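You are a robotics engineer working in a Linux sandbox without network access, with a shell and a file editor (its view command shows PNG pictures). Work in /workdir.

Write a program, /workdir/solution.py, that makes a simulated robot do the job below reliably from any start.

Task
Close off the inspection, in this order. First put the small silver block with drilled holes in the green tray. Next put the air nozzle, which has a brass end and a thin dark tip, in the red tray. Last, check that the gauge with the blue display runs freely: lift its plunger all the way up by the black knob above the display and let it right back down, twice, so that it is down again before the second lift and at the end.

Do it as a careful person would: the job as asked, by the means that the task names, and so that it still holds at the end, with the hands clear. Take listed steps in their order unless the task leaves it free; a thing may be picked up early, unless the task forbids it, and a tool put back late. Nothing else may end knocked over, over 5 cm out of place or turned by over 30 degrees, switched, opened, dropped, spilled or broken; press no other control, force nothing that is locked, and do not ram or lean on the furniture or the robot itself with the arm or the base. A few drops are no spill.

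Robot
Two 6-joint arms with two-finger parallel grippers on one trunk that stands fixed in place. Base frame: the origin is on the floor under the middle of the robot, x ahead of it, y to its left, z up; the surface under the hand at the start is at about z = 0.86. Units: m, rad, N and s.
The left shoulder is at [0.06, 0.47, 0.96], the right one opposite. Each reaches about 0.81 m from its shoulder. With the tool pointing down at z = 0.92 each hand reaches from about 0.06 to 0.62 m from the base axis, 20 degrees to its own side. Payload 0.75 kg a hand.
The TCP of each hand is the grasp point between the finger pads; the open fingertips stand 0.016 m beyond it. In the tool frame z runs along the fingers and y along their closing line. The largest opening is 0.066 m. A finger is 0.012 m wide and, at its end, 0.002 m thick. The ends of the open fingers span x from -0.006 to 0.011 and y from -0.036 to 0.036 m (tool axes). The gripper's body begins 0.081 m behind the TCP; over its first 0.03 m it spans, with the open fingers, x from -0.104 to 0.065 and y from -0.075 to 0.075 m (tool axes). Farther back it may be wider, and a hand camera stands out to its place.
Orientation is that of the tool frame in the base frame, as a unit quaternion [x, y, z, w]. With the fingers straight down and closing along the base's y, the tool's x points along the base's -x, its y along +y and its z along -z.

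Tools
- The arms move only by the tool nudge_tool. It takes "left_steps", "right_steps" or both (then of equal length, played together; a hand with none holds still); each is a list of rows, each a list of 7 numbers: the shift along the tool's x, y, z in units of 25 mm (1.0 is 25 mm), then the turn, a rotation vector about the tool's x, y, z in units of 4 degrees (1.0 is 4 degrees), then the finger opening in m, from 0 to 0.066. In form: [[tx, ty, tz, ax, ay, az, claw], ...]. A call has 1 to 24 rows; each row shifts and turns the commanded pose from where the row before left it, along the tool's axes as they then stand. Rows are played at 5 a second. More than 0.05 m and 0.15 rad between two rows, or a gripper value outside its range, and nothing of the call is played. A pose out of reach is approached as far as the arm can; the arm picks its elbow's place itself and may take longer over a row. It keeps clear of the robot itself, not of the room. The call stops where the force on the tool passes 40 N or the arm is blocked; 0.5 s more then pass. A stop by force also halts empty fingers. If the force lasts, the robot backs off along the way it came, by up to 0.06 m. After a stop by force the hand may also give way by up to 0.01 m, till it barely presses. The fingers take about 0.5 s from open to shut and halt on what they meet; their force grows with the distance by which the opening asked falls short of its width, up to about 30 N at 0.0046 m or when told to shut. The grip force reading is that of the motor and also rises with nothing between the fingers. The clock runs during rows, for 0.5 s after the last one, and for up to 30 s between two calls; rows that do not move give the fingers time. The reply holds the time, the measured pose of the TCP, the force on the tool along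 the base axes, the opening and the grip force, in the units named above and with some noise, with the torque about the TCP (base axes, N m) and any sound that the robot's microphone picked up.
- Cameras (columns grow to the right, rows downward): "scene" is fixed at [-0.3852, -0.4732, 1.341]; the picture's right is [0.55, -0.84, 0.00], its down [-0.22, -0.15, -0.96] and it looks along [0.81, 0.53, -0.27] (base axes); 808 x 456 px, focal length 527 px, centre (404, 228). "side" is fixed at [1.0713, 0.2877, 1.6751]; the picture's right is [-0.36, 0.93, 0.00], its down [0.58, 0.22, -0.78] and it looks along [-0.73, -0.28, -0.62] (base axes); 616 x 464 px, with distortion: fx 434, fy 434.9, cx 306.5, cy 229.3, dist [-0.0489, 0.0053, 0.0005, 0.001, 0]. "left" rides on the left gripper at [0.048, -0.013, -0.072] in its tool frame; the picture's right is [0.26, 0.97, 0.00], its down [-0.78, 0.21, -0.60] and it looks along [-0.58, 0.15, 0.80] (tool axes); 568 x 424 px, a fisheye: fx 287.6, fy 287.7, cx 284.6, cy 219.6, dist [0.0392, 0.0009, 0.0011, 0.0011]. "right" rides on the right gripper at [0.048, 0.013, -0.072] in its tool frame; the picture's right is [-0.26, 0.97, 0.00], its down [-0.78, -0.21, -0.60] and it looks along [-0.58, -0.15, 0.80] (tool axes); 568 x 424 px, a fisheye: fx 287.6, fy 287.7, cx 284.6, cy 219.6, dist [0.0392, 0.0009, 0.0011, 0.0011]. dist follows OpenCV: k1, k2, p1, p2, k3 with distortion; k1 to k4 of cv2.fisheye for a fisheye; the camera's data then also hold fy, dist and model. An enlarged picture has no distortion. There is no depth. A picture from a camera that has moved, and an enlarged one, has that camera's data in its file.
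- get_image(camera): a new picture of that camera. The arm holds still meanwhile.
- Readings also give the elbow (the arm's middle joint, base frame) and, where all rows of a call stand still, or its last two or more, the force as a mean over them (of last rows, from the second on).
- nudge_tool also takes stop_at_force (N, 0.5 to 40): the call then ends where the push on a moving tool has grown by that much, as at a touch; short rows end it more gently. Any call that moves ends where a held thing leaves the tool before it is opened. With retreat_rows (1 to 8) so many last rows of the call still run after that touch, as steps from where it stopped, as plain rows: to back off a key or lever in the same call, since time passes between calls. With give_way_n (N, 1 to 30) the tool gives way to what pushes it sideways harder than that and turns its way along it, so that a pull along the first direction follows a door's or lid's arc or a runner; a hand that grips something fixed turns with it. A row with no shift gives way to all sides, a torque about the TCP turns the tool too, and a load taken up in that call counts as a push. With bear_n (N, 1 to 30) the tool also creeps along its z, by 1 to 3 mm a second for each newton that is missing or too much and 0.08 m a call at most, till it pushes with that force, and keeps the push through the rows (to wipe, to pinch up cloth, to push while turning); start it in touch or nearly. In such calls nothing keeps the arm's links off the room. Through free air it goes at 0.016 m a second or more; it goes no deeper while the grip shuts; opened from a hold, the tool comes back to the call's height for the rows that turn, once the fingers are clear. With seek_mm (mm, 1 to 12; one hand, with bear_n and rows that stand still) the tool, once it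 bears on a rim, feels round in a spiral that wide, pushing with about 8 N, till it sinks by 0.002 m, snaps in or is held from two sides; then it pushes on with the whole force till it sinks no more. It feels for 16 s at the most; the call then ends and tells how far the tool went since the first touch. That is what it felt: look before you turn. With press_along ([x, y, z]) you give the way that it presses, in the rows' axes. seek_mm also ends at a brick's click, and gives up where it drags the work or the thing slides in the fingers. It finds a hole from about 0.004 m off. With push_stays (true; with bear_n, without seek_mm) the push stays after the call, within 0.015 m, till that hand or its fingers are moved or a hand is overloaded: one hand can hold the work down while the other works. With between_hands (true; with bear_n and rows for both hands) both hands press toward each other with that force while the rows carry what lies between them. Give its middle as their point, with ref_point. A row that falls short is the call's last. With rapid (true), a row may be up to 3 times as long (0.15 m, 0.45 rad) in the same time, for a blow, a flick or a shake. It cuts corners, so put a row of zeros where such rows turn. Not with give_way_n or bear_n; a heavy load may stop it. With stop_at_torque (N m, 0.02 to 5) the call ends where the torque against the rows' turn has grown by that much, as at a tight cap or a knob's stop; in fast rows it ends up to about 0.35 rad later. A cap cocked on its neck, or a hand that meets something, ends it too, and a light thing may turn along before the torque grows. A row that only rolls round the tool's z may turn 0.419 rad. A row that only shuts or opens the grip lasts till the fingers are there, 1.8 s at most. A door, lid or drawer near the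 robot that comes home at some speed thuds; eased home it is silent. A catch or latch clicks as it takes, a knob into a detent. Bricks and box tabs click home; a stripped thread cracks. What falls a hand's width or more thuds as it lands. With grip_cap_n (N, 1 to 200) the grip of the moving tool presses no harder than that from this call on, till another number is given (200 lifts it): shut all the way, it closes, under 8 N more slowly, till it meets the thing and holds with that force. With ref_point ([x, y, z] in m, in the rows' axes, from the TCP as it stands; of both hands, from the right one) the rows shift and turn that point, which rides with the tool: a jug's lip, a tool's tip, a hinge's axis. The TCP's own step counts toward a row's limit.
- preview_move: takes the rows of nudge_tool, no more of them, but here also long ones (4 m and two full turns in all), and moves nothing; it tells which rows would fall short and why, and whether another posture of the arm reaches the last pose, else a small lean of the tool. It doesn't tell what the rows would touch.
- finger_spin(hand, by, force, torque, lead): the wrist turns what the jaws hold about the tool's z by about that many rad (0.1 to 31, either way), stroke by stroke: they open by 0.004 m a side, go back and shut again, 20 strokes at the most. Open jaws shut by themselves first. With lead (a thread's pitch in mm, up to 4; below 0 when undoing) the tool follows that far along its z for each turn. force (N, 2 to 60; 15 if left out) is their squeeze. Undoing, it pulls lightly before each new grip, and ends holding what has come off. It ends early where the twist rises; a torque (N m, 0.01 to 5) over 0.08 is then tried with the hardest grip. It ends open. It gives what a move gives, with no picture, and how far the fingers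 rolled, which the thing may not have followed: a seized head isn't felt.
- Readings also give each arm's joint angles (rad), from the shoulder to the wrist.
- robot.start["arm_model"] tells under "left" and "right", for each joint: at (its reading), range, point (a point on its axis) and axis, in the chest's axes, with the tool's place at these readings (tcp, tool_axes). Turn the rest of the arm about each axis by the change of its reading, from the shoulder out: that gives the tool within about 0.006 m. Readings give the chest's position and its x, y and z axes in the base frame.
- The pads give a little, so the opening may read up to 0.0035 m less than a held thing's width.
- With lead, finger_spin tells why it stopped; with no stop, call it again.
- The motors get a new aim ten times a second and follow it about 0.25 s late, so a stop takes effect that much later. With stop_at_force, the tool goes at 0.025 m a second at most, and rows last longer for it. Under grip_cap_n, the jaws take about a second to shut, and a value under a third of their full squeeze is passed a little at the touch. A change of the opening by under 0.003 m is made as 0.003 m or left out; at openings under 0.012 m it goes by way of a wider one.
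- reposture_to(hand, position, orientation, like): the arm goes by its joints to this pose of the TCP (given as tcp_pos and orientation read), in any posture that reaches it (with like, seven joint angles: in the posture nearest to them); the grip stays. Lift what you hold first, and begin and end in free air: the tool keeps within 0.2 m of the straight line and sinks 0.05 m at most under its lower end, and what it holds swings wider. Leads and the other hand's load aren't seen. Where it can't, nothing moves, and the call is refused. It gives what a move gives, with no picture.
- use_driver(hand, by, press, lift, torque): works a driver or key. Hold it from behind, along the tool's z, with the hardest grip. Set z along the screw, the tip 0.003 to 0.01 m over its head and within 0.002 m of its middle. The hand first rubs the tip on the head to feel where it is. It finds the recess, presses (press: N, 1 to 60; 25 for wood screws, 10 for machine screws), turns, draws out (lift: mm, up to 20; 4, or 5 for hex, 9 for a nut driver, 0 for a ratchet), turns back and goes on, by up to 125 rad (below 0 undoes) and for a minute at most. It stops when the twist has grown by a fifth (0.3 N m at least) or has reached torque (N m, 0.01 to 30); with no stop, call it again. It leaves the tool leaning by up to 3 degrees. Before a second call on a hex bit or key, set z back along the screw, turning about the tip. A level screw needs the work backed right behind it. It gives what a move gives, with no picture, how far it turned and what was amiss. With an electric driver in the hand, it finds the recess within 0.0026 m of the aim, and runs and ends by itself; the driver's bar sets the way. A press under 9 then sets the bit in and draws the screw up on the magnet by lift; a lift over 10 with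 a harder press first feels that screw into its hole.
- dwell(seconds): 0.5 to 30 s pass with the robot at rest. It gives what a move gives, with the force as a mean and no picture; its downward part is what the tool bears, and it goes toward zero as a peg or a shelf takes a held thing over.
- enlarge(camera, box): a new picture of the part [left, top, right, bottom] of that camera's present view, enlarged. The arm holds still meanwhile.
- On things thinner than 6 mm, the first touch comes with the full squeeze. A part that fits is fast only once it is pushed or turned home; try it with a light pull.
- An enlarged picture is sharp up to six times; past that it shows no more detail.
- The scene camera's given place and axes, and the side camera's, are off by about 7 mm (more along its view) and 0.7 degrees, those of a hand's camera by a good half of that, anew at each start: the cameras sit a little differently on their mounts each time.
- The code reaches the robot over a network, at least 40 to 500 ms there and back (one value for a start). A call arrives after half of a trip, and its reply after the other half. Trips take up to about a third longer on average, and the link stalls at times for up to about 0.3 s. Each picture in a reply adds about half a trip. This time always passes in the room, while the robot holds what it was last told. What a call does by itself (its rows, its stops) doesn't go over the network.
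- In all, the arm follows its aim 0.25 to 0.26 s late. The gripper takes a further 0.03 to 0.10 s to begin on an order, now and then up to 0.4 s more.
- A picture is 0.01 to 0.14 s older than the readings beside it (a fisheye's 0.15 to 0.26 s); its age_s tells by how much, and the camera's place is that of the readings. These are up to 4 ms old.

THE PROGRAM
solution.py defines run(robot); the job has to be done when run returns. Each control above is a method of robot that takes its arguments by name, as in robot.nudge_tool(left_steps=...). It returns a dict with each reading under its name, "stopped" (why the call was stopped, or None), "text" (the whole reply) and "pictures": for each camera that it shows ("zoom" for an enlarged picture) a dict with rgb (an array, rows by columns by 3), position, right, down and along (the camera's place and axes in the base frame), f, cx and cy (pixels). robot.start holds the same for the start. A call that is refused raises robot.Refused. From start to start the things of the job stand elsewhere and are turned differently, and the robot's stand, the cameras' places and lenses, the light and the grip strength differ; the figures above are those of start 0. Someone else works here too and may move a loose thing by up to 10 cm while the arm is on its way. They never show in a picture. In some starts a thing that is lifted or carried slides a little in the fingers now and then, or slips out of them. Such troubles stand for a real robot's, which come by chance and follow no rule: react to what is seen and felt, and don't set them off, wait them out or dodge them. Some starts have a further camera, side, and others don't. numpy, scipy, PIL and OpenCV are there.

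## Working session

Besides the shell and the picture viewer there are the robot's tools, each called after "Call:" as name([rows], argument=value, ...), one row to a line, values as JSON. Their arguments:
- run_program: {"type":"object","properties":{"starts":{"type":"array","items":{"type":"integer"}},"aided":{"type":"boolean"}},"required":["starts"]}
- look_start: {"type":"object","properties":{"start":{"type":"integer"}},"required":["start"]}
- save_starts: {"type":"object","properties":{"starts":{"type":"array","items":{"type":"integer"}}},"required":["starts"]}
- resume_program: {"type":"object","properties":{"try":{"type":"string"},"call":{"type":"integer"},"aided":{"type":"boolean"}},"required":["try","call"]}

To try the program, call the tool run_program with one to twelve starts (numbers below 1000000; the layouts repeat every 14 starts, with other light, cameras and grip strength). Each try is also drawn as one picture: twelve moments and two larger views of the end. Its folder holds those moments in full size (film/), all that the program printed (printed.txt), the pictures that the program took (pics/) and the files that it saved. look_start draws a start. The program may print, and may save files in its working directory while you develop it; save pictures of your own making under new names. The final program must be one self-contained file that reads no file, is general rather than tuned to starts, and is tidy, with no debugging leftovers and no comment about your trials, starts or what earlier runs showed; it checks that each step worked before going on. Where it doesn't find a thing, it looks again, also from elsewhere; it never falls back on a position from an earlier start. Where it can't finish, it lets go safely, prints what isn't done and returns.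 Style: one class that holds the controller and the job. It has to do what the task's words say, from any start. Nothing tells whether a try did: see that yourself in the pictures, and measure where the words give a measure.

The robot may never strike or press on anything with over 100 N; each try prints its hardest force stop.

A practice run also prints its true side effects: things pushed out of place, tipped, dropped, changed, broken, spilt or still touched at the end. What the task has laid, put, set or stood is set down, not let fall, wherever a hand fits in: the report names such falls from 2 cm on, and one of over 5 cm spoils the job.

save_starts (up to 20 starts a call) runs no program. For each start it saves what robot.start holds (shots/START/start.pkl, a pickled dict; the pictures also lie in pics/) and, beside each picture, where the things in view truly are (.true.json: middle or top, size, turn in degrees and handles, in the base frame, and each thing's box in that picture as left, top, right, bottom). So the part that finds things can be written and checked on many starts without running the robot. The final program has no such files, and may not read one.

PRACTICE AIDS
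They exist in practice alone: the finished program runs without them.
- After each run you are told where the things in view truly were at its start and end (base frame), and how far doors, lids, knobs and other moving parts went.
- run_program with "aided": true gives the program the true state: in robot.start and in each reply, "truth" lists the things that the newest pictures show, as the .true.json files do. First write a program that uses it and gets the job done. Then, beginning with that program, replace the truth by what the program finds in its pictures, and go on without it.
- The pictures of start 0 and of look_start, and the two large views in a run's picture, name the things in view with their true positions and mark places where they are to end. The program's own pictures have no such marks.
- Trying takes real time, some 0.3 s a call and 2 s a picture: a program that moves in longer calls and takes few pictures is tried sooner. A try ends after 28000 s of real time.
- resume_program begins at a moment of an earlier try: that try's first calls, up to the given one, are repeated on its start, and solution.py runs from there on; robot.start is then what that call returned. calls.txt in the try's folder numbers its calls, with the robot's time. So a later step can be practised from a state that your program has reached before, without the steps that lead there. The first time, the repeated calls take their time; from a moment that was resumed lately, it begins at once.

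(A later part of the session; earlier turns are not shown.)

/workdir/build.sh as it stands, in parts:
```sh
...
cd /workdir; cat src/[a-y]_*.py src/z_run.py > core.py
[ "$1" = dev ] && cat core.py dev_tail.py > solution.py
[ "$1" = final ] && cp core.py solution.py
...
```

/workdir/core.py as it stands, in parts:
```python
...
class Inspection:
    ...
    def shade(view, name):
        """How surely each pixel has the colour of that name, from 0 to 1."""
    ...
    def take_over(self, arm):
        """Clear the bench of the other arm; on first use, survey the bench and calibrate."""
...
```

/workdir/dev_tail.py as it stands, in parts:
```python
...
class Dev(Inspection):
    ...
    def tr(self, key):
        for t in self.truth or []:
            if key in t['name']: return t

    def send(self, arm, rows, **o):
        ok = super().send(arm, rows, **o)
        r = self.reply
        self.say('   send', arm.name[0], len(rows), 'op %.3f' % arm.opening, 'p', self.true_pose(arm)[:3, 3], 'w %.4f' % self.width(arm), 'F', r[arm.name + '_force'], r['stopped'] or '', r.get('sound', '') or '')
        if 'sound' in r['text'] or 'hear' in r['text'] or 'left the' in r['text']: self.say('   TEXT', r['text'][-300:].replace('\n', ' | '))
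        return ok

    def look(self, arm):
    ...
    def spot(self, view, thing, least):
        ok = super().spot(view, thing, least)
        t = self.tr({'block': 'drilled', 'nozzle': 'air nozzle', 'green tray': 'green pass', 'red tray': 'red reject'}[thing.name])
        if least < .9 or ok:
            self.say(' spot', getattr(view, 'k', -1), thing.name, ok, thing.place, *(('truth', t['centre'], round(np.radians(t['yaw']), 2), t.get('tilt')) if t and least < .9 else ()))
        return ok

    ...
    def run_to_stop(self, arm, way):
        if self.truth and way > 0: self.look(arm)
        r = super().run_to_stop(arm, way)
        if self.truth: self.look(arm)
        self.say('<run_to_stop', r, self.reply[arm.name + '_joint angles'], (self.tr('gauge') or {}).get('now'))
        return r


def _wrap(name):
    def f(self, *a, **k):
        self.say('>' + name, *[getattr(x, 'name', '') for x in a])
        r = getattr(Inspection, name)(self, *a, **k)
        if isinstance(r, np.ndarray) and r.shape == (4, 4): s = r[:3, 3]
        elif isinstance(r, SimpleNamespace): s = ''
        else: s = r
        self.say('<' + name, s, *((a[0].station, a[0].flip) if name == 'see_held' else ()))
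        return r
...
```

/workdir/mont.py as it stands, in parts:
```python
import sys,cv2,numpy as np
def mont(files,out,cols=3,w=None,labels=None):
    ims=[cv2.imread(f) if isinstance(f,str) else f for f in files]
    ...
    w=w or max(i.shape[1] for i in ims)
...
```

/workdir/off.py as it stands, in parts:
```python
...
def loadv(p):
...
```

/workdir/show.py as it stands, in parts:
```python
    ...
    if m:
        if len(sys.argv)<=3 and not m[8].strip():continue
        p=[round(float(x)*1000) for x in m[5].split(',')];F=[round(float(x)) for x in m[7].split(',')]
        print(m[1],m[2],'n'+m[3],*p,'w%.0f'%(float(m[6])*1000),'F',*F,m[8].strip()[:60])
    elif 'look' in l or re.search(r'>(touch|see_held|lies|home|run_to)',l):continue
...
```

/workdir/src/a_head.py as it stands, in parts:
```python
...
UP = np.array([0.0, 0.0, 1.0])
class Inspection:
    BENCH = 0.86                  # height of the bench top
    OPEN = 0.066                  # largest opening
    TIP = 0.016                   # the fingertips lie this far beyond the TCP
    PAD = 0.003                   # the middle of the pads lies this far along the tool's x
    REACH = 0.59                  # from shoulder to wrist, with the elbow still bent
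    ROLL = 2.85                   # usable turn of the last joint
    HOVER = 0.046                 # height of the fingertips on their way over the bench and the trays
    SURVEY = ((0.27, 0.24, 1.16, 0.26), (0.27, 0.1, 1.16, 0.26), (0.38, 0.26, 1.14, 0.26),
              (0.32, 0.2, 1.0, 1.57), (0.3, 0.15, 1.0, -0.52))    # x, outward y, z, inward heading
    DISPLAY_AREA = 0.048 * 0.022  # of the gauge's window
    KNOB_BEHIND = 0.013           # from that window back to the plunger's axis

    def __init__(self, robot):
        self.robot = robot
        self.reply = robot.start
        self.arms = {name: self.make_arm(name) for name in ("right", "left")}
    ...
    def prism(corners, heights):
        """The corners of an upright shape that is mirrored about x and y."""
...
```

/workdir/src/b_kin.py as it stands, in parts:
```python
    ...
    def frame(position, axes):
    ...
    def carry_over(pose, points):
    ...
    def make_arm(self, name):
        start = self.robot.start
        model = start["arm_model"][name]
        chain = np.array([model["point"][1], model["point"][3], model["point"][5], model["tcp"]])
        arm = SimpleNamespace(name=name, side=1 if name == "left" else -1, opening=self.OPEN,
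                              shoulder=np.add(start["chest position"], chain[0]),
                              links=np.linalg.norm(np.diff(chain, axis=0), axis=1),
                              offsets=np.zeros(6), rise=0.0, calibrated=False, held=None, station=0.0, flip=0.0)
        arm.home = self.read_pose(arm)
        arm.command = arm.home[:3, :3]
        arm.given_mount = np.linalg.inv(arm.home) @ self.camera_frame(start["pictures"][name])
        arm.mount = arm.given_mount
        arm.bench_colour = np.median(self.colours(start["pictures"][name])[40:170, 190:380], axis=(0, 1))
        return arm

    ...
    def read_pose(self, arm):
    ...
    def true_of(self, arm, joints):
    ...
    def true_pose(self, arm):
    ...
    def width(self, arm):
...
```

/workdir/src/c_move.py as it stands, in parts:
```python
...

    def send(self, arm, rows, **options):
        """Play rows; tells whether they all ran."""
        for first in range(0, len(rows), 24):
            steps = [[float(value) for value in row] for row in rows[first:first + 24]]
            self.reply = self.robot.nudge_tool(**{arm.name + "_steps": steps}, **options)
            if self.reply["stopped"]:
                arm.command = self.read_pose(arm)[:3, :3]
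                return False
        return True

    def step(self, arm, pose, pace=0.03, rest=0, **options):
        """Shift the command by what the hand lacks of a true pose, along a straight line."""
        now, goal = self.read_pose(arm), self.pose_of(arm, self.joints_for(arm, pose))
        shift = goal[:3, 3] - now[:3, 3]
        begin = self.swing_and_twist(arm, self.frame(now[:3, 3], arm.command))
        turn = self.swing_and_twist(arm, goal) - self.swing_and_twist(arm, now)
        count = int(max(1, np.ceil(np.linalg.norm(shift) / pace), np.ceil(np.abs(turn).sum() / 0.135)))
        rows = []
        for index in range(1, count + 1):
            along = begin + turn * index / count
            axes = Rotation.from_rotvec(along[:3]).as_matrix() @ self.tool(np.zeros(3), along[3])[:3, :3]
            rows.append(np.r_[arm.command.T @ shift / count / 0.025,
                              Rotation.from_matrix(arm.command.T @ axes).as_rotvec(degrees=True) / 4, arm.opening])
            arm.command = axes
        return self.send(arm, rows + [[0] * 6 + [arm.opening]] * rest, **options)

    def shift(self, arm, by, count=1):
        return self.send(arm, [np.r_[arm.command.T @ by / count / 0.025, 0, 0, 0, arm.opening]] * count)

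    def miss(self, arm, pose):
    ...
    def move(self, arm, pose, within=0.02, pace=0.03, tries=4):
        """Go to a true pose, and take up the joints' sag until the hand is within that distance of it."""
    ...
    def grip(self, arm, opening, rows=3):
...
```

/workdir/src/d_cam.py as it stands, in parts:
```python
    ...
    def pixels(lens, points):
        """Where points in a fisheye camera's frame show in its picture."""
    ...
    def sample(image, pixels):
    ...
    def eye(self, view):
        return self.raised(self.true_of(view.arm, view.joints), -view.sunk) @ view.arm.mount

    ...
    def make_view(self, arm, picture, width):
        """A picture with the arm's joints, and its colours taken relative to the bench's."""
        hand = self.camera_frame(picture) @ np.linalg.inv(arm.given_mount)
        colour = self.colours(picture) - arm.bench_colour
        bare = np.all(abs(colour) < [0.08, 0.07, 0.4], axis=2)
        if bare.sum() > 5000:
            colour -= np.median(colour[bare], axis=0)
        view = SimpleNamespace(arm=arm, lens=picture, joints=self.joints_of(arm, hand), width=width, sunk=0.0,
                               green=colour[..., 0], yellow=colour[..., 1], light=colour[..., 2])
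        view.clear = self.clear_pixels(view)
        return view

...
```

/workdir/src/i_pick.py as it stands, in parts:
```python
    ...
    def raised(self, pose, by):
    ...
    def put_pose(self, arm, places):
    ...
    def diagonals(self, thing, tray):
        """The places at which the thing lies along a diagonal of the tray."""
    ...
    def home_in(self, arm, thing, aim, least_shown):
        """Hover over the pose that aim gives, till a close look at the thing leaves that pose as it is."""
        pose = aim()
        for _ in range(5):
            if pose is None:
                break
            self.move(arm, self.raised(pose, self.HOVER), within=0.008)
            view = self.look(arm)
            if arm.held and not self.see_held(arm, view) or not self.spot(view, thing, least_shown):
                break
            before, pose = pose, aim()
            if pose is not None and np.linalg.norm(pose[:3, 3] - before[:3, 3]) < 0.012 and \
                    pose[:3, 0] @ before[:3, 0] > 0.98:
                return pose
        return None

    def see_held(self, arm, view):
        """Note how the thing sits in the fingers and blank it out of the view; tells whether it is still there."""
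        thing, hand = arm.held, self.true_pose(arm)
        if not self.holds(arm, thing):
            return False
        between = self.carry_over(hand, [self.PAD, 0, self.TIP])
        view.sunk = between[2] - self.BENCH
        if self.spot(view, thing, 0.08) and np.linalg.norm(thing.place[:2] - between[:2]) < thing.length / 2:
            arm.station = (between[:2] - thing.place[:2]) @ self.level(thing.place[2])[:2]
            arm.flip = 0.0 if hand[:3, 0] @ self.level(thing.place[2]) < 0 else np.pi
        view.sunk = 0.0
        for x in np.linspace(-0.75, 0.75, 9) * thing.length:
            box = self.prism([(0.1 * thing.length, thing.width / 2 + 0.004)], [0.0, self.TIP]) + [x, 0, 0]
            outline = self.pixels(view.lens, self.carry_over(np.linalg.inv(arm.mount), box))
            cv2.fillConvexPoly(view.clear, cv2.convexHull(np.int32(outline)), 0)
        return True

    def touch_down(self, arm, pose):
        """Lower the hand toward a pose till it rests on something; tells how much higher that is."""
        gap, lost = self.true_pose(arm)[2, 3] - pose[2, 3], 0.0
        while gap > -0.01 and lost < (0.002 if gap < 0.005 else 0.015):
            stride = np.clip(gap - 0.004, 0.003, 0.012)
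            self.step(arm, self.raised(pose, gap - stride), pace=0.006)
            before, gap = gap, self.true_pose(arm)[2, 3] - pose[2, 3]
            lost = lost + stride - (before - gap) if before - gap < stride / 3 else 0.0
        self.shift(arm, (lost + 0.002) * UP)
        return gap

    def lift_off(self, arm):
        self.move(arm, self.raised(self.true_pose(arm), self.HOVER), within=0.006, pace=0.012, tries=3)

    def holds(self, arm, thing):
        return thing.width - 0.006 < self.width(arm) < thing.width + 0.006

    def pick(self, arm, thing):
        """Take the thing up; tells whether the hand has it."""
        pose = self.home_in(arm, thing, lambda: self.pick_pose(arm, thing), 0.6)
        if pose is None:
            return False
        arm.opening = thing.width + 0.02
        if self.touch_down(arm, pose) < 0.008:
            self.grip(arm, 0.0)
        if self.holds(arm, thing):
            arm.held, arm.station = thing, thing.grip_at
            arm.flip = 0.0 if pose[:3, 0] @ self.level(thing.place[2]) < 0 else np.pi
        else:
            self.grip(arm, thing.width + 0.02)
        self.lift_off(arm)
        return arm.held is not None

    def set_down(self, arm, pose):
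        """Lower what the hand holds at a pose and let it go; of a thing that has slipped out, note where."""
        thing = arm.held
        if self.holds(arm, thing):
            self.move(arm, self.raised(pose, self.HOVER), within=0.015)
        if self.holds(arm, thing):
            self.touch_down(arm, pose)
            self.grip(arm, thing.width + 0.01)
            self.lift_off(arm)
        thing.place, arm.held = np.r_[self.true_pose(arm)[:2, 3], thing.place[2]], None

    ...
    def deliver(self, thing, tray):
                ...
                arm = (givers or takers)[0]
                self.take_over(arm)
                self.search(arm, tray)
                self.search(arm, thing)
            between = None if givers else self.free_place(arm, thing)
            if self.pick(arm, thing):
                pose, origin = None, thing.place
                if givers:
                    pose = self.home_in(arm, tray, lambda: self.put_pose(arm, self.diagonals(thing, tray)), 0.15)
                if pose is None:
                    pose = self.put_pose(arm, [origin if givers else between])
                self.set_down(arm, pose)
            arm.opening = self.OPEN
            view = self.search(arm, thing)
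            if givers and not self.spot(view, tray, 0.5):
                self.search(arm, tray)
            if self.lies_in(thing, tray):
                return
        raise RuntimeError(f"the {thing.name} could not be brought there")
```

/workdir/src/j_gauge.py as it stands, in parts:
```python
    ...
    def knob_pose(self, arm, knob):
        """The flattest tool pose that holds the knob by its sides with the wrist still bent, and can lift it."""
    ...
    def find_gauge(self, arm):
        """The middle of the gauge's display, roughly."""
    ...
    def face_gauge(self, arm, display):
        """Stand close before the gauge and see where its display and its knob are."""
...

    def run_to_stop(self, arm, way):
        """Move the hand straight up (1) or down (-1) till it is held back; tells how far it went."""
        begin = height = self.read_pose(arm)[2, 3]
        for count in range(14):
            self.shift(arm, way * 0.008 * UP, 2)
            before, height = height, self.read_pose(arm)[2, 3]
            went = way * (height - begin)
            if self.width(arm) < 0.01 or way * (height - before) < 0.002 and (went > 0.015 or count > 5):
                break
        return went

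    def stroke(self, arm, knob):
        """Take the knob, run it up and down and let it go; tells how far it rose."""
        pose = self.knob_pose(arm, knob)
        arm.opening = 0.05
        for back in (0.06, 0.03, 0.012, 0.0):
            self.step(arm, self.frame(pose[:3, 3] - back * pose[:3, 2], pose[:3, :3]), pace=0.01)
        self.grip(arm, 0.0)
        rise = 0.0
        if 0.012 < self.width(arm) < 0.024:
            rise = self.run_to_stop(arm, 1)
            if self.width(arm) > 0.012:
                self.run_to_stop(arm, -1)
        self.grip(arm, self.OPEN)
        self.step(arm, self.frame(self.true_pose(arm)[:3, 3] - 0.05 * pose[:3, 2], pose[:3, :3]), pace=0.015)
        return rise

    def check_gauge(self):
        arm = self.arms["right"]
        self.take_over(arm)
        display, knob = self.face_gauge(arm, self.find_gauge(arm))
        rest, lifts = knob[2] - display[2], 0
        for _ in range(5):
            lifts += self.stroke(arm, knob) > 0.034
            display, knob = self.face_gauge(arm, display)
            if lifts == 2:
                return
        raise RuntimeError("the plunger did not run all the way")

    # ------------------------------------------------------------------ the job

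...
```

View /workdir/v/a.png

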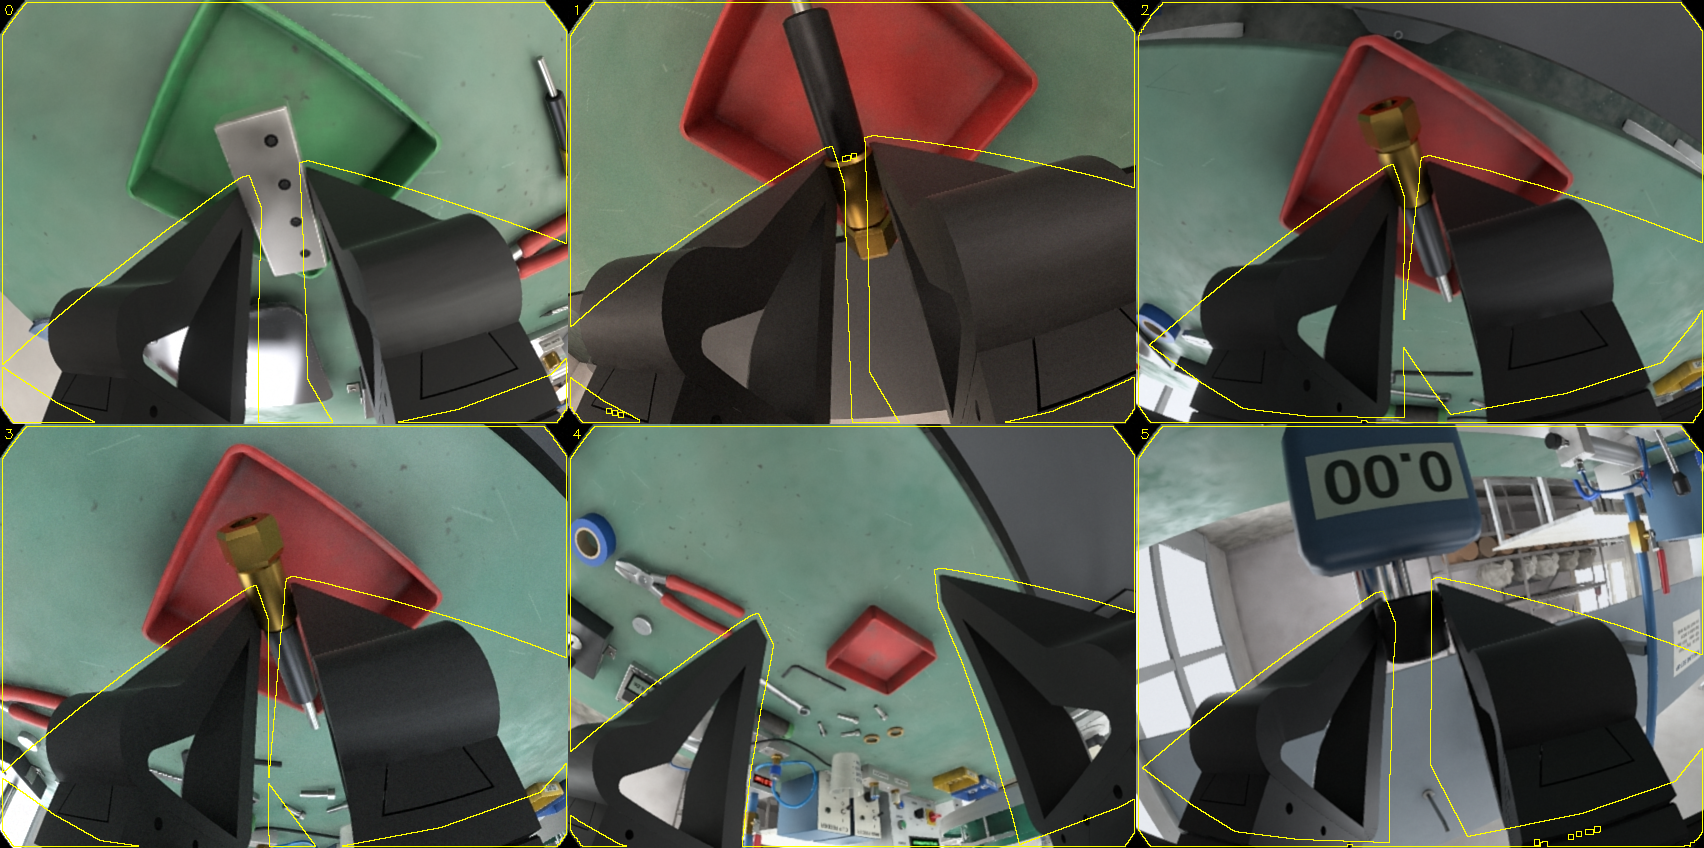

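```bash
cd /workdir && python3 - <<'E'
s=open('src/i_pick.py').read()
a=s.index('    def see_held');b=s.index('    def lift_off')
s=s[:a]+'''    def see_held(self, arm, view):
        """Note how far along the held thing the fingers are, and blank it out of the view."""
        thing, to_camera = arm.held, np.linalg.inv(arm.mount)
        colour, corners = next(iter(thing.parts.items()))
        along = np.arange(-0.07, 0.07, 0.001)
        line = np.stack(np.broadcast_arrays(self.PAD - np.cos(arm.flip) * along, [[-0.002], [0.0], [0.002]],
                                            self.TIP - corners[0, 2]), axis=-1)
        votes = 2 * self.sample(self.shade(view, colour), self.pixels(view.lens, self.carry_over(to_camera, line))) - 1
        stations = thing.grip_at + np.arange(-0.025, 0.0255, 0.001)
        cover = [votes[:, (along + station > corners[:, 0].min()) & (along + station < corners[:, 0].max())].mean()
                 - 3 * abs(station - arm.station) for station in stations]
        if max(cover) > 0.4:
            arm.station = stations[np.argmax(cover)]
        for x in np.linspace(-0.75, 0.75, 9) * thing.length:
            box = self.prism([(0.1 * thing.length, thing.width / 2 + 0.004)], [0.0, self.TIP]) + [x, 0, 0]
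            outline = self.pixels(view.lens, self.carry_over(to_camera, box))
            cv2.fillConvexPoly(view.clear, cv2.convexHull(np.int32(outline)), 0)

    def hover(self, arm, pose):
        """Cross over to above a pose; the arm sags as it draws in, so allow for that first."""
        now, goal = self.true_pose(arm)[:3, 3], self.raised(pose, self.HOVER)
        way, out = (goal[:3, 3] - now)[:2], (now - arm.shoulder)[:2]
        if np.linalg.norm(way) > 0.012:
            sag = 0.003 if way @ out > 0.2 * np.linalg.norm(way) * np.linalg.norm(out) else self.SAG * np.linalg.norm(out)
            self.shift(arm, (self.read_pose(arm)[2, 3] + sag - arm.aim[2]) * UP)
        self.move(arm, goal, within=0.008)

    def touch_down(self, arm, pose):
        """Lower the hand toward a pose till it rests on something; tells how much higher that is."""
        gap, lost = self.true_pose(arm)[2, 3] - pose[2, 3], 0.0
        while gap > -0.01 and lost < 0.03:
            stride = np.clip(gap - 0.005, 0.003, 0.009)
            ran = self.step(arm, self.raised(pose, gap - stride), pace=0.005)
            before, gap = gap, self.true_pose(arm)[2, 3] - pose[2, 3]
            lost = lost + stride - (before - gap) if before - gap < stride / 3 else 0.0
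            if not ran or lost and (gap < 0.004 or self.reply[arm.name + "_force"][2] > 14):
                break
        self.shift(arm, 0.005 * UP)
        return gap

'''+s[b:]
s=s.replace('''            self.move(arm, self.raised(pose, self.HOVER), within=0.008)
            view = self.look(arm)
            if arm.held and not self.see_held(arm, view) or not self.spot(view, thing, least_shown):
                break
''','''            self.hover(arm, pose)
            if arm.held and not self.holds(arm, arm.held):
                break
            view = self.look(arm)
            if arm.held:
                self.see_held(arm, view)
            if not self.spot(view, thing, least_shown):
                break
''')
s=s.replace("            self.move(arm, self.raised(pose, self.HOVER), within=0.015)\n","            self.hover(arm, pose)\n")
s=s.replace('''                    pose = self.home_in(arm, tray, lambda: self.put_pose(arm, self.diagonals(thing, tray)), 0.15)
                if pose is None:
                    pose = self.put_pose(arm, [origin if givers else between])
                self.set_down(arm, pose)
''','''                    pose = self.home_in(arm, tray, lambda: self.put_pose(arm, self.diagonals(thing, tray)), 0.15)
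                if pose is None:
                    self.set_down(arm, self.put_pose(arm, [origin if givers else between]), 0.0)
                else:
                    self.set_down(arm, pose, self.FLOOR)
''')
s=s.replace("def set_down(self, arm, pose):","def set_down(self, arm, pose, floor):").replace('''            self.touch_down(arm, pose)
            self.grip(arm, thing.width + 0.01)''','''            self.touch_down(arm, self.raised(pose, floor))
            self.grip(arm, thing.width + 0.01)''')
open('src/i_pick.py','w').write(s)

s=open('src/d_cam.py').read()
s=s.replace("return self.raised(self.true_of(view.arm, view.joints), -view.sunk) @ view.arm.mount","return self.true_of(view.arm, view.joints) @ view.arm.mount").replace(" sunk=0.0,","")
open('src/d_cam.py','w').write(s)
s=open('src/b_kin.py').read()
s=s.replace("arm.command = arm.home[:3, :3]","arm.aim, arm.command = arm.home[:3, 3], arm.home[:3, :3]")
open('src/b_kin.py','w').write(s)
s=open('src/c_move.py').read()
s=s.replace("                arm.command = self.read_pose(arm)[:3, :3]\n","                arm.aim, arm.command = self.read_pose(arm)[:3, 3], self.read_pose(arm)[:3, :3]\n")
s=s.replace("        return self.send(arm, rows + [[0] * 6 + [arm.opening]] * rest, **options)","        arm.aim = arm.aim + shift\n        return self.send(arm, rows)").replace("pace=0.03, rest=0, **options):","pace=0.03):")
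s=s.replace("def send(self, arm, rows, **options):","def send(self, arm, rows):").replace("steps}, **options)","steps})")
s=s.replace("    def shift(self, arm, by, count=1):\n","    def shift(self, arm, by, count=1):\n        arm.aim = arm.aim + by\n")
open('src/c_move.py','w').write(s)
s=open('src/a_head.py').read()
s=s.replace("    SURVEY =","    FLOOR = 0.004                 # height of a tray's floor\n    SAG = 0.04                    # how far the hand trails below its aim on the way up, for each metre of reach\n    SURVEY =")
open('src/a_head.py','w').write(s)

s=open('src/j_gauge.py').read()
a=s.index('    def run_to_stop');b=s.index('    # ------------------------------------------------------------------ the job')
s=s[:a]+'''    def run_to_stop(self, arm, way):
        """Move the knob straight up (1) or down (-1) till it goes no farther; tells how far it went."""
        begin, went, lost = self.read_pose(arm)[2, 3], 0.0, 0.0
        for _ in range(24):
            side = np.multiply(self.reply[arm.name + "_force"], [1, 1, 0])
            give = side * np.clip(1 - 24 / max(np.linalg.norm(side), 1), 0, 0.2) * 0.0002
            ran = self.shift(arm, way * 0.006 * UP + give, 3)
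            before, went = went, way * (self.read_pose(arm)[2, 3] - begin)
            lost = -0.01 if not ran else 0.0 if went - before > 0.002 else lost + 0.006 - (went - before)
            if self.width(arm) < 0.012 or lost > (0.008 if went > 0.015 else 0.025):
                break
        return went

    def stroke(self, arm, knob, lift):
        """Take the knob, lift it if asked, run it down and let it go; tells how far it rose."""
        pose, rise = self.knob_pose(arm, knob), 0.0
        arm.opening = 0.05
        for back in (0.06, 0.03, 0.012, 0.0):
            self.step(arm, self.frame(pose[:3, 3] - back * pose[:3, 2], pose[:3, :3]), pace=0.01)
        self.grip(arm, 0.0)
        if lift and 0.014 < self.width(arm) < 0.025:
            rise = self.run_to_stop(arm, 1)
        if 0.012 < self.width(arm) < 0.025:
            self.run_to_stop(arm, -1)
        self.grip(arm, self.OPEN)
        self.step(arm, self.frame(self.true_pose(arm)[:3, 3] - 0.05 * pose[:3, 2] + 0.01 * UP, pose[:3, :3]), pace=0.015)
        return rise

    def check_gauge(self):
        arm = self.arms["right"]
        self.take_over(arm)
        display, knob = self.face_gauge(arm, self.find_gauge(arm))
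        rest, lifts, down = knob[2] - display[2], 0, True
        for _ in range(6):
            lifts += self.stroke(arm, knob, down) > 0.034
            display, knob = self.face_gauge(arm, display)
            down = knob[2] - display[2] < rest + 0.004
            if down and lifts == 2:
                return
        raise RuntimeError("the plunger does not run all the way up and down")

'''+s[b:]
open('src/j_gauge.py','w').write(s)
s=open('dev_tail.py').read()
s=s.replace("def send(self, arm, rows, **o):","def send(self, arm, rows):").replace("super().send(arm, rows, **o)","super().send(arm, rows)")
s=s.replace("r['stopped'] or '', r.get('sound', '') or '')","r['stopped'] or '', 'lag%.0f' % (1000 * (arm.aim[2] - self.read_pose(arm)[2, 3])))")
s=s.replace("*((a[0].station, a[0].flip) if name == 'see_held' else ())","*((a[0].station, a[0].flip, self.true_pose(a[0])[:3, 3], self.tr('drilled' if a[0].held is self.block else 'air noz')) if name == 'see_held' else ())")
s=s.replace("        if self.truth and way > 0: self.look(arm)\n","")
open('dev_tail.py','w').write(s)
s=open('show.py').read()
s=s.replace("not m[8].strip()","'stop' not in m[8]").replace("m[8].strip()[:60]","m[8].strip()[:30]")
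open('show.py','w').write(s)
E
./build.sh dev
```

```text
(no output)
```

Call:
run_program(starts=[7,8,9,28], aided=true)

```text
start 7: the program ran to its end; ended at 314 s after 231 calls; force stops 0; side effects: none; picture: runs/008_start7/film.png
truly, at the start (base frame, m): drilled aluminium block middle [0.234, -0.002, 0.866], turned 175.0 degrees; green pass tray middle [0.268, -0.342, 0.875], turned -70.0 degrees; brass air nozzle middle [0.44, -0.155, 0.867], turned 83.0 degrees; red reject tray middle [0.295, 0.143, 0.875], turned 119.0 degrees; gauge plunger middle [0.7, -0.19, 0.985], slid to -0.0 (shut 0.0, open 0.04); parts scale tare button middle [0.514, -0.415, 0.879], slid to -0.0 (shut 0.0, open 0.002); scorched ring middle [0.51, 0.36, 0.863], turned -90.0 degrees; blue rag middle [0.549, -0.544, 0.863], its own corners [[0.49, -0.495, 0.861], [0.489, -0.5, 0.863], [0.491, -0.501, 0.865], [0.494, -0.496, 0.866]], 27% lying open; socket screw middle [0.485, 0.279, 0.865], turned -102.0 degrees; scorched ring middle [0.56, 0.348, 0.863], turned -90.0 degrees; parts scale middle [0.6, -0.36, 0.869], turned -90.0 degrees; socket screw middle [0.537, 0.254, 0.865], turned -66.0 degrees; socket screw middle [0.572, 0.298, 0.865], turned -21.0 degrees; push-in fitting middle [0.67, 0.49, 0.91], turned -90.0 degrees; insulating tape middle [0.52, -0.21, 0.869], turned -90.0 degrees
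truly, at the end (base frame, m): drilled aluminium block middle [0.266, -0.343, 0.87], turned 154.0 degrees; green pass tray middle [0.266, -0.342, 0.875], turned -69.0 degrees; brass air nozzle middle [0.296, 0.149, 0.871], turned -19.0 degrees; red reject tray middle [0.294, 0.15, 0.875], turned 118.0 degrees; gauge plunger middle [0.7, -0.19, 0.985], slid to -0.0 (shut 0.0, open 0.04); parts scale tare button middle [0.514, -0.415, 0.879], slid to -0.0 (shut 0.0, open 0.002); blue rag middle [0.549, -0.544, 0.863], its own corners [[0.49, -0.495, 0.861], [0.489, -0.5, 0.863], [0.491, -0.501, 0.865], [0.494, -0.496, 0.866]], 27% lying open; scorched ring middle [0.51, 0.36, 0.863], turned -90.0 degrees; socket screw middle [0.485, 0.279, 0.865], turned -102.0 degrees; parts scale middle [0.6, -0.36, 0.869], turned -90.0 degrees; scorched ring middle [0.56, 0.348, 0.863], turned -90.0 degrees; insulating tape middle [0.52, -0.21, 0.869], turned -90.0 degrees; socket screw middle [0.572, 0.298, 0.865], turned -21.0 degrees; socket screw middle [0.537, 0.254, 0.865], turned -66.0 degrees
truly, parts that move: gauge plunger slides from 0 (shut) to 40 (open) mm: -0 at the start, -0 to 40 on the way, -0 at the end; parts scale tare button slides from 0 (shut) to 2 (open) mm: -0 at the start, -0 to -0 on the way, -0 at the end; throttle knob turns from -90 (shut) to 90 (open) degrees: 90 at the start, 90 to 90 on the way, 90 at the end; test cylinder rod slides from 0 (shut) to 60 (open) mm: 0 at the start, 0 to 0 on the way, 0 at the end; hand valve lever turns from -20 (shut) to 20 (open) degrees: -20 at the start, -20 to -20 on the way, -20 at the end
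The inspection is closed off.

start 8: the program ran to its end; ended at 285 s after 218 calls; force stops 1, the hardest at 40 N; side effects: none; picture: runs/008_start8/film.png
truly, at the start (base frame, m): drilled aluminium block middle [0.347, -0.072, 0.866], turned -164.0 degrees; green pass tray middle [0.289, -0.248, 0.875], turned 20.0 degrees; brass air nozzle middle [0.285, 0.013, 0.867], turned 131.0 degrees; red reject tray middle [0.365, 0.165, 0.875], turned -179.0 degrees; gauge plunger middle [0.7, -0.19, 0.985], slid to -0.0 (shut 0.0, open 0.04); parts scale tare button middle [0.514, -0.415, 0.879], slid to -0.0 (shut 0.0, open 0.002); scorched ring middle [0.51, 0.36, 0.863], turned -90.0 degrees; blue rag middle [0.549, -0.544, 0.863], its own corners [[0.49, -0.495, 0.861], [0.489, -0.5, 0.863], [0.491, -0.501, 0.865], [0.494, -0.496, 0.866]], 27% lying open; socket screw middle [0.485, 0.279, 0.865], turned -102.0 degrees; scorched ring middle [0.56, 0.348, 0.863], turned -90.0 degrees; parts scale middle [0.6, -0.36, 0.869], turned -90.0 degrees; socket screw middle [0.572, 0.298, 0.865], turned -21.0 degrees; socket screw middle [0.537, 0.254, 0.865], turned -66.0 degrees; spring clip middle [0.532, 0.698, 0.866], turned 88.0 degrees; push-in fitting middle [0.67, 0.49, 0.91], turned -90.0 degrees; insulating tape middle [0.52, -0.21, 0.869], turned -90.0 degrees
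truly, at the end (base frame, m): drilled aluminium block middle [0.291, -0.247, 0.87], turned -117.0 degrees; green pass tray middle [0.29, -0.248, 0.875], turned 20.0 degrees; brass air nozzle middle [0.364, 0.169, 0.871], turned 138.0 degrees; red reject tray middle [0.364, 0.163, 0.875], turned -179.0 degrees; gauge plunger middle [0.7, -0.19, 0.985], slid to -0.0 (shut 0.0, open 0.04); parts scale tare button middle [0.514, -0.415, 0.879], slid to -0.0 (shut 0.0, open 0.002); scorched ring middle [0.51, 0.36, 0.863], turned -90.0 degrees; blue rag middle [0.549, -0.544, 0.863], its own corners [[0.49, -0.495, 0.861], [0.489, -0.5, 0.863], [0.491, -0.501, 0.865], [0.494, -0.496, 0.866]], 27% lying open; socket screw middle [0.485, 0.279, 0.865], turned -102.0 degrees; scorched ring middle [0.56, 0.348, 0.863], turned -90.0 degrees; parts scale middle [0.6, -0.36, 0.869], turned -90.0 degrees; socket screw middle [0.572, 0.298, 0.865], turned -21.0 degrees; socket screw middle [0.537, 0.254, 0.865], turned -66.0 degrees; insulating tape middle [0.52, -0.21, 0.869], turned -90.0 degrees; push-in fitting middle [0.67, 0.49, 0.91], turned -90.0 degrees
truly, parts that move: gauge plunger slides from 0 (shut) to 40 (open) mm: -0 at the start, -0 to 40 on the way, -0 at the end; parts scale tare button slides from 0 (shut) to 2 (open) mm: -0 at the start, -0 to -0 on the way, -0 at the end; hand valve lever turns from -20 (shut) to 20 (open) degrees: -20 at the start, -20 to -20 on the way, -20 at the end; throttle knob turns from -90 (shut) to 90 (open) degrees: 90 at the start, 90 to 90 on the way, 90 at the end; test cylinder rod slides from 0 (shut) to 60 (open) mm: 0 at the start, 0 to 0 on the way, 0 at the end
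The inspection is closed off.

start 9: the program ran to its end; ended at 181 s after 119 calls; force stops 0; side effects: none; picture: runs/008_start9/film.png
truly, at the start (base frame, m): drilled aluminium block middle [0.299, -0.174, 0.866], turned -123.0 degrees; green pass tray middle [0.353, -0.341, 0.875], turned -156.0 degrees; brass air nozzle middle [0.38, -0.169, 0.867], turned -134.0 degrees; red reject tray middle [0.359, 0.092, 0.875], turned -156.0 degrees; gauge plunger middle [0.7, -0.24, 0.985], slid to -0.0 (shut 0.0, open 0.04); parts scale tare button middle [0.514, -0.465, 0.879], slid to -0.0 (shut 0.0, open 0.002); scorched ring middle [0.51, 0.31, 0.863], turned -90.0 degrees; blue rag middle [0.549, -0.594, 0.863], its own corners [[0.49, -0.545, 0.861], [0.489, -0.55, 0.863], [0.491, -0.551, 0.865], [0.494, -0.546, 0.866]], 27% lying open; spring clip middle [0.532, 0.648, 0.866], turned 88.0 degrees; parts scale middle [0.6, -0.41, 0.869], turned -90.0 degrees; insulating tape middle [0.52, -0.26, 0.869], turned -90.0 degrees; socket screw middle [0.485, 0.229, 0.865], turned -102.0 degrees; spring clip middle [0.55, 0.65, 0.866], turned -92.0 degrees; scorched ring middle [0.56, 0.298, 0.863], turned -90.0 degrees; yellow clip tray middle [0.55, 0.67, 0.875], turned -90.0 degrees; spring clip middle [0.568, 0.648, 0.866], turned -87.0 degrees
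truly, at the end (base frame, m): drilled aluminium block middle [0.352, -0.341, 0.87], turned -114.0 degrees; green pass tray middle [0.353, -0.341, 0.875], turned -156.0 degrees; brass air nozzle middle [0.331, -0.054, 0.867], turned -46.0 degrees; red reject tray middle [0.359, 0.092, 0.875], turned -156.0 degrees; gauge plunger middle [0.7, -0.24, 0.985], slid to -0.0 (shut 0.0, open 0.04); parts scale tare button middle [0.514, -0.465, 0.879], slid to -0.0 (shut 0.0, open 0.002); scorched ring middle [0.51, 0.31, 0.863], turned -90.0 degrees; socket screw middle [0.485, 0.229, 0.865], turned -102.0 degrees; scorched ring middle [0.56, 0.298, 0.863], turned -90.0 degrees; blue rag middle [0.549, -0.594, 0.863], its own corners [[0.49, -0.545, 0.861], [0.489, -0.55, 0.863], [0.491, -0.551, 0.865], [0.494, -0.546, 0.866]], 27% lying open; yellow clip tray middle [0.55, 0.67, 0.875], turned -90.0 degrees; push-in fitting middle [0.67, 0.44, 0.91], turned -90.0 degrees; parts scale middle [0.6, -0.41, 0.869], turned -90.0 degrees; insulating tape middle [0.52, -0.26, 0.869], turned -90.0 degrees; socket screw middle [0.572, 0.248, 0.865], turned -21.0 degrees; air silencer middle [0.67, 0.53, 0.91], turned -90.0 degrees
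truly, parts that move: gauge plunger slides from 0 (shut) to 40 (open) mm: -0 at the start, -0 to -0 on the way, -0 at the end; parts scale tare button slides from 0 (shut) to 2 (open) mm: -0 at the start, -0 to -0 on the way, -0 at the end; throttle knob turns from -90 (shut) to 90 (open) degrees: 90 at the start, 90 to 90 on the way, 90 at the end
Stopped: the left hand's views of the bench do not agree. Not done: nozzle into the red tray, gauge's plunger up and down twice.

start 28: the program ran to its end; ended at 248 s after 238 calls; force stops 1, the hardest at 40 N; side effects: none; picture: runs/008_start28/film.png
truly, at the start (base frame, m): drilled aluminium block middle [0.297, -0.226, 0.866], turned 103.0 degrees; green pass tray middle [0.419, -0.267, 0.875], turned 178.0 degrees; brass air nozzle middle [0.337, -0.122, 0.867], turned 92.0 degrees; red reject tray middle [0.34, 0.121, 0.875], turned 24.0 degrees; gauge plunger middle [0.7, -0.19, 0.985], slid to -0.0 (shut 0.0, open 0.04); parts scale tare button middle [0.514, -0.415, 0.879], slid to -0.0 (shut 0.0, open 0.002); scorched ring middle [0.51, 0.36, 0.863], turned -90.0 degrees; blue rag middle [0.549, -0.544, 0.863], its own corners [[0.49, -0.495, 0.861], [0.489, -0.5, 0.863], [0.491, -0.501, 0.865], [0.494, -0.496, 0.866]], 27% lying open; socket screw middle [0.485, 0.279, 0.865], turned -102.0 degrees; scorched ring middle [0.56, 0.348, 0.863], turned -90.0 degrees; parts scale middle [0.6, -0.36, 0.869], turned -90.0 degrees; socket screw middle [0.572, 0.298, 0.865], turned -21.0 degrees; socket screw middle [0.537, 0.254, 0.865], turned -66.0 degrees; spring clip middle [0.532, 0.698, 0.866], turned 88.0 degrees; push-in fitting middle [0.67, 0.49, 0.91], turned -90.0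 degrees; insulating tape middle [0.52, -0.21, 0.869], turned -90.0 degrees
truly, at the end (base frame, m): drilled aluminium block middle [0.414, -0.266, 0.87], turned 40.0 degrees; green pass tray middle [0.413, -0.264, 0.875], turned 177.0 degrees; brass air nozzle middle [0.339, 0.127, 0.871], turned -19.0 degrees; red reject tray middle [0.338, 0.129, 0.875], turned 23.0 degrees; gauge plunger middle [0.7, -0.19, 0.985], slid to -0.0 (shut 0.0, open 0.04); parts scale tare button middle [0.514, -0.415, 0.879], slid to -0.0 (shut 0.0, open 0.002); scorched ring middle [0.51, 0.36, 0.863], turned -90.0 degrees; blue rag middle [0.549, -0.544, 0.863], its own corners [[0.49, -0.495, 0.861], [0.489, -0.5, 0.863], [0.491, -0.501, 0.865], [0.494, -0.496, 0.866]], 27% lying open; socket screw middle [0.485, 0.279, 0.865], turned -102.0 degrees; scorched ring middle [0.56, 0.348, 0.863], turned -90.0 degrees; parts scale middle [0.6, -0.36, 0.869], turned -90.0 degrees; socket screw middle [0.572, 0.298, 0.865], turned -21.0 degrees; socket screw middle [0.537, 0.254, 0.865], turned -66.0 degrees; insulating tape middle [0.52, -0.21, 0.869], turned -90.0 degrees; push-in fitting middle [0.67, 0.49, 0.91], turned -90.0 degrees
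truly, parts that move: gauge plunger slides from 0 (shut) to 40 (open) mm: -0 at the start, -0 to 40 on the way, -0 at the end; parts scale tare button slides from 0 (shut) to 2 (open) mm: -0 at the start, -0 to -0 on the way, -0 at the end; throttle knob turns from -90 (shut) to 90 (open) degrees: 90 at the start, 90 to 90 on the way, 90 at the end; test cylinder rod slides from 0 (shut) to 60 (open) mm: 0 at the start, 0 to 0 on the way, 0 at the end; hand valve lever turns from -20 (shut) to 20 (open) degrees: -20 at the start, -20 to -20 on the way, -20 at the end
Stopped: the gauge's knob is not to be seen. Not done: gauge's plunger up and down twice.
```

```bash
cd /workdir; python3 show.py runs/008_start28 | grep -E "stopped|False|None$|run_to|TEXT|calib|touch|gauge|stroke" | grep -vE "set_down None|deliver None" | cut -c1-150; python3 show.py runs/008_start8 | grep -E "stopped|run_to"|cut -c1-120;  grep calib runs/008_start9/dev.txt; python3 - <<'E'
import sys;sys.path.insert(0,'/workdir')
from off import *
from mont import mont
I,view,st=loadv('/workdir/runs/008_start9');ims=[st['pictures']['left']['rgb'][...,::-1]]+[view(k).lens['rgb'][...,::-1] for k in (view.n-10,view.n-7)]
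print(I.arms['left'].bench_colour)
I,view,st=loadv('/workdir/runs/008_start28');ims+=[view(k).lens['rgb'][...,::-1] for k in (view.n-6,view.n-5,view.n-1)]
mont([i.copy() for i in ims],'v/a.png',3,480)
E
```

```text
16.4 calib right True [-0.0 -0.4 -0.6 -3.2 -1.9 -4.5] rise 0.004 mount [0.001 0.000 -0.002]
23.2  spot 5 block False [0.304 -0.232 4.922] truth [0.235 -0.292 0.866] 1.76 0
23.2 <home_in None
23.2 <pick False
28.0  spot 6 block False [0.304 -0.232 4.922] truth [0.235 -0.292 0.866] 1.76 0
29.7  spot 7 block False [0.304 -0.232 4.922] truth [0.235 -0.292 0.866] 1.76 0
32.2  spot 8 block False [0.304 -0.232 4.922] truth [0.235 -0.292 0.866] 1.76 0
35.5  spot 9 green tray False [0.424 -0.277 3.072] truth [0.419 -0.267 0.875] 3.11 0
38.4 <lies_in False
49.7 <touch_down 0.002
65.7 <touch_down -0.000
76.9  spot 15 nozzle False [0.346 -0.130 1.578] truth [0.337 -0.122 0.867] 1.61 3
90.5 <touch_down 0.001
106.9 <touch_down 0.001
115.0 <lies_in False
135.0 calib left True [0.1 -0.5 0.5 2.4 1.5 2.1] rise 0.000 mount [-0.001 -0.002 0.000]
155.2 <touch_down -0.000
173.2 <touch_down -0.000
182.1 >find_gauge right
185.1 <find_gauge [0.683 -0.206 0.995]
188.9  gauge [0.696 -0.203 0.990] None truth [[0.7 -0.19 1.042]] -0.0
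190.7  gauge [0.698 -0.203 0.989] [0.711 -0.203 1.035] truth [[0.7 -0.19 1.042]] -0.0
190.7 >stroke right
210.9 r n3 710 -205 1081 w20 F 8 5 2 stopped in row 3 (right hand):
216.2 <run_to_stop 0.040 [0.393 0.644 0.0 0.866 0.03 0.599 0.112] 0.04
229.8 <run_to_stop 0.040 [0.389 0.632 0.0 1.047 0.049 0.384 0.093] -0.0
232.6 <stroke 0.040
234.4  gauge [0.698 -0.203 0.99] None truth [[0.7 -0.19 1.042]] -0.0
237.2  gauge [0.697 -0.203 0.990] None truth [[0.7 -0.19 1.042]] -0.0
240.0  gauge [0.697 -0.203 0.990] None truth [[0.7 -0.19 1.042]] -0.0
241.7  gauge [0.697 -0.203 0.990] None truth [[0.7 -0.19 1.042]] -0.0
244.5  gauge [0.697 -0.203 0.99] None truth [[0.7 -0.19 1.042]] -0.0
187.8 r n3 706 -190 1086 w20 F -8 -4 -7 stopped in row 3 (right hand):
194.2 <run_to_stop 0.041 [0.41 0.663 0.0 0.826 -0.007 0.628 0.003] 0.04
211.9 <run_to_stop 0.041 [0.41 0.646 0.0 1.021 -0.007 0.4 0.002] -0.0
248.9 <run_to_stop 0.040 [0.408 0.639 0.0 0.89 0.014 0.552 -0.021] 0.04
269.4 <run_to_stop 0.041 [0.407 0.621 0.0 1.101 0.028 0.284 -0.037] -0.0
  20.8 calib right True [0.0, 0.0, -0.8, 0.8, -0.9, -0.0] rise 0.0036 mount [-0.0012, -0.0019, 0.0058]
 146.8 calib left False [0.1, -0.7, 0.4, 3.3, 2.5, -1.8] rise 0.0017 mount [-0.0049, 0.0022, 0.0062]
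 170.7 calib left False [0.2, -1.0, 0.5, 3.2, 2.5, -1.7] rise 0.0037 mount [-0.0053, 0.0021, 0.0066]
[0.2 0.2 4.9]
```

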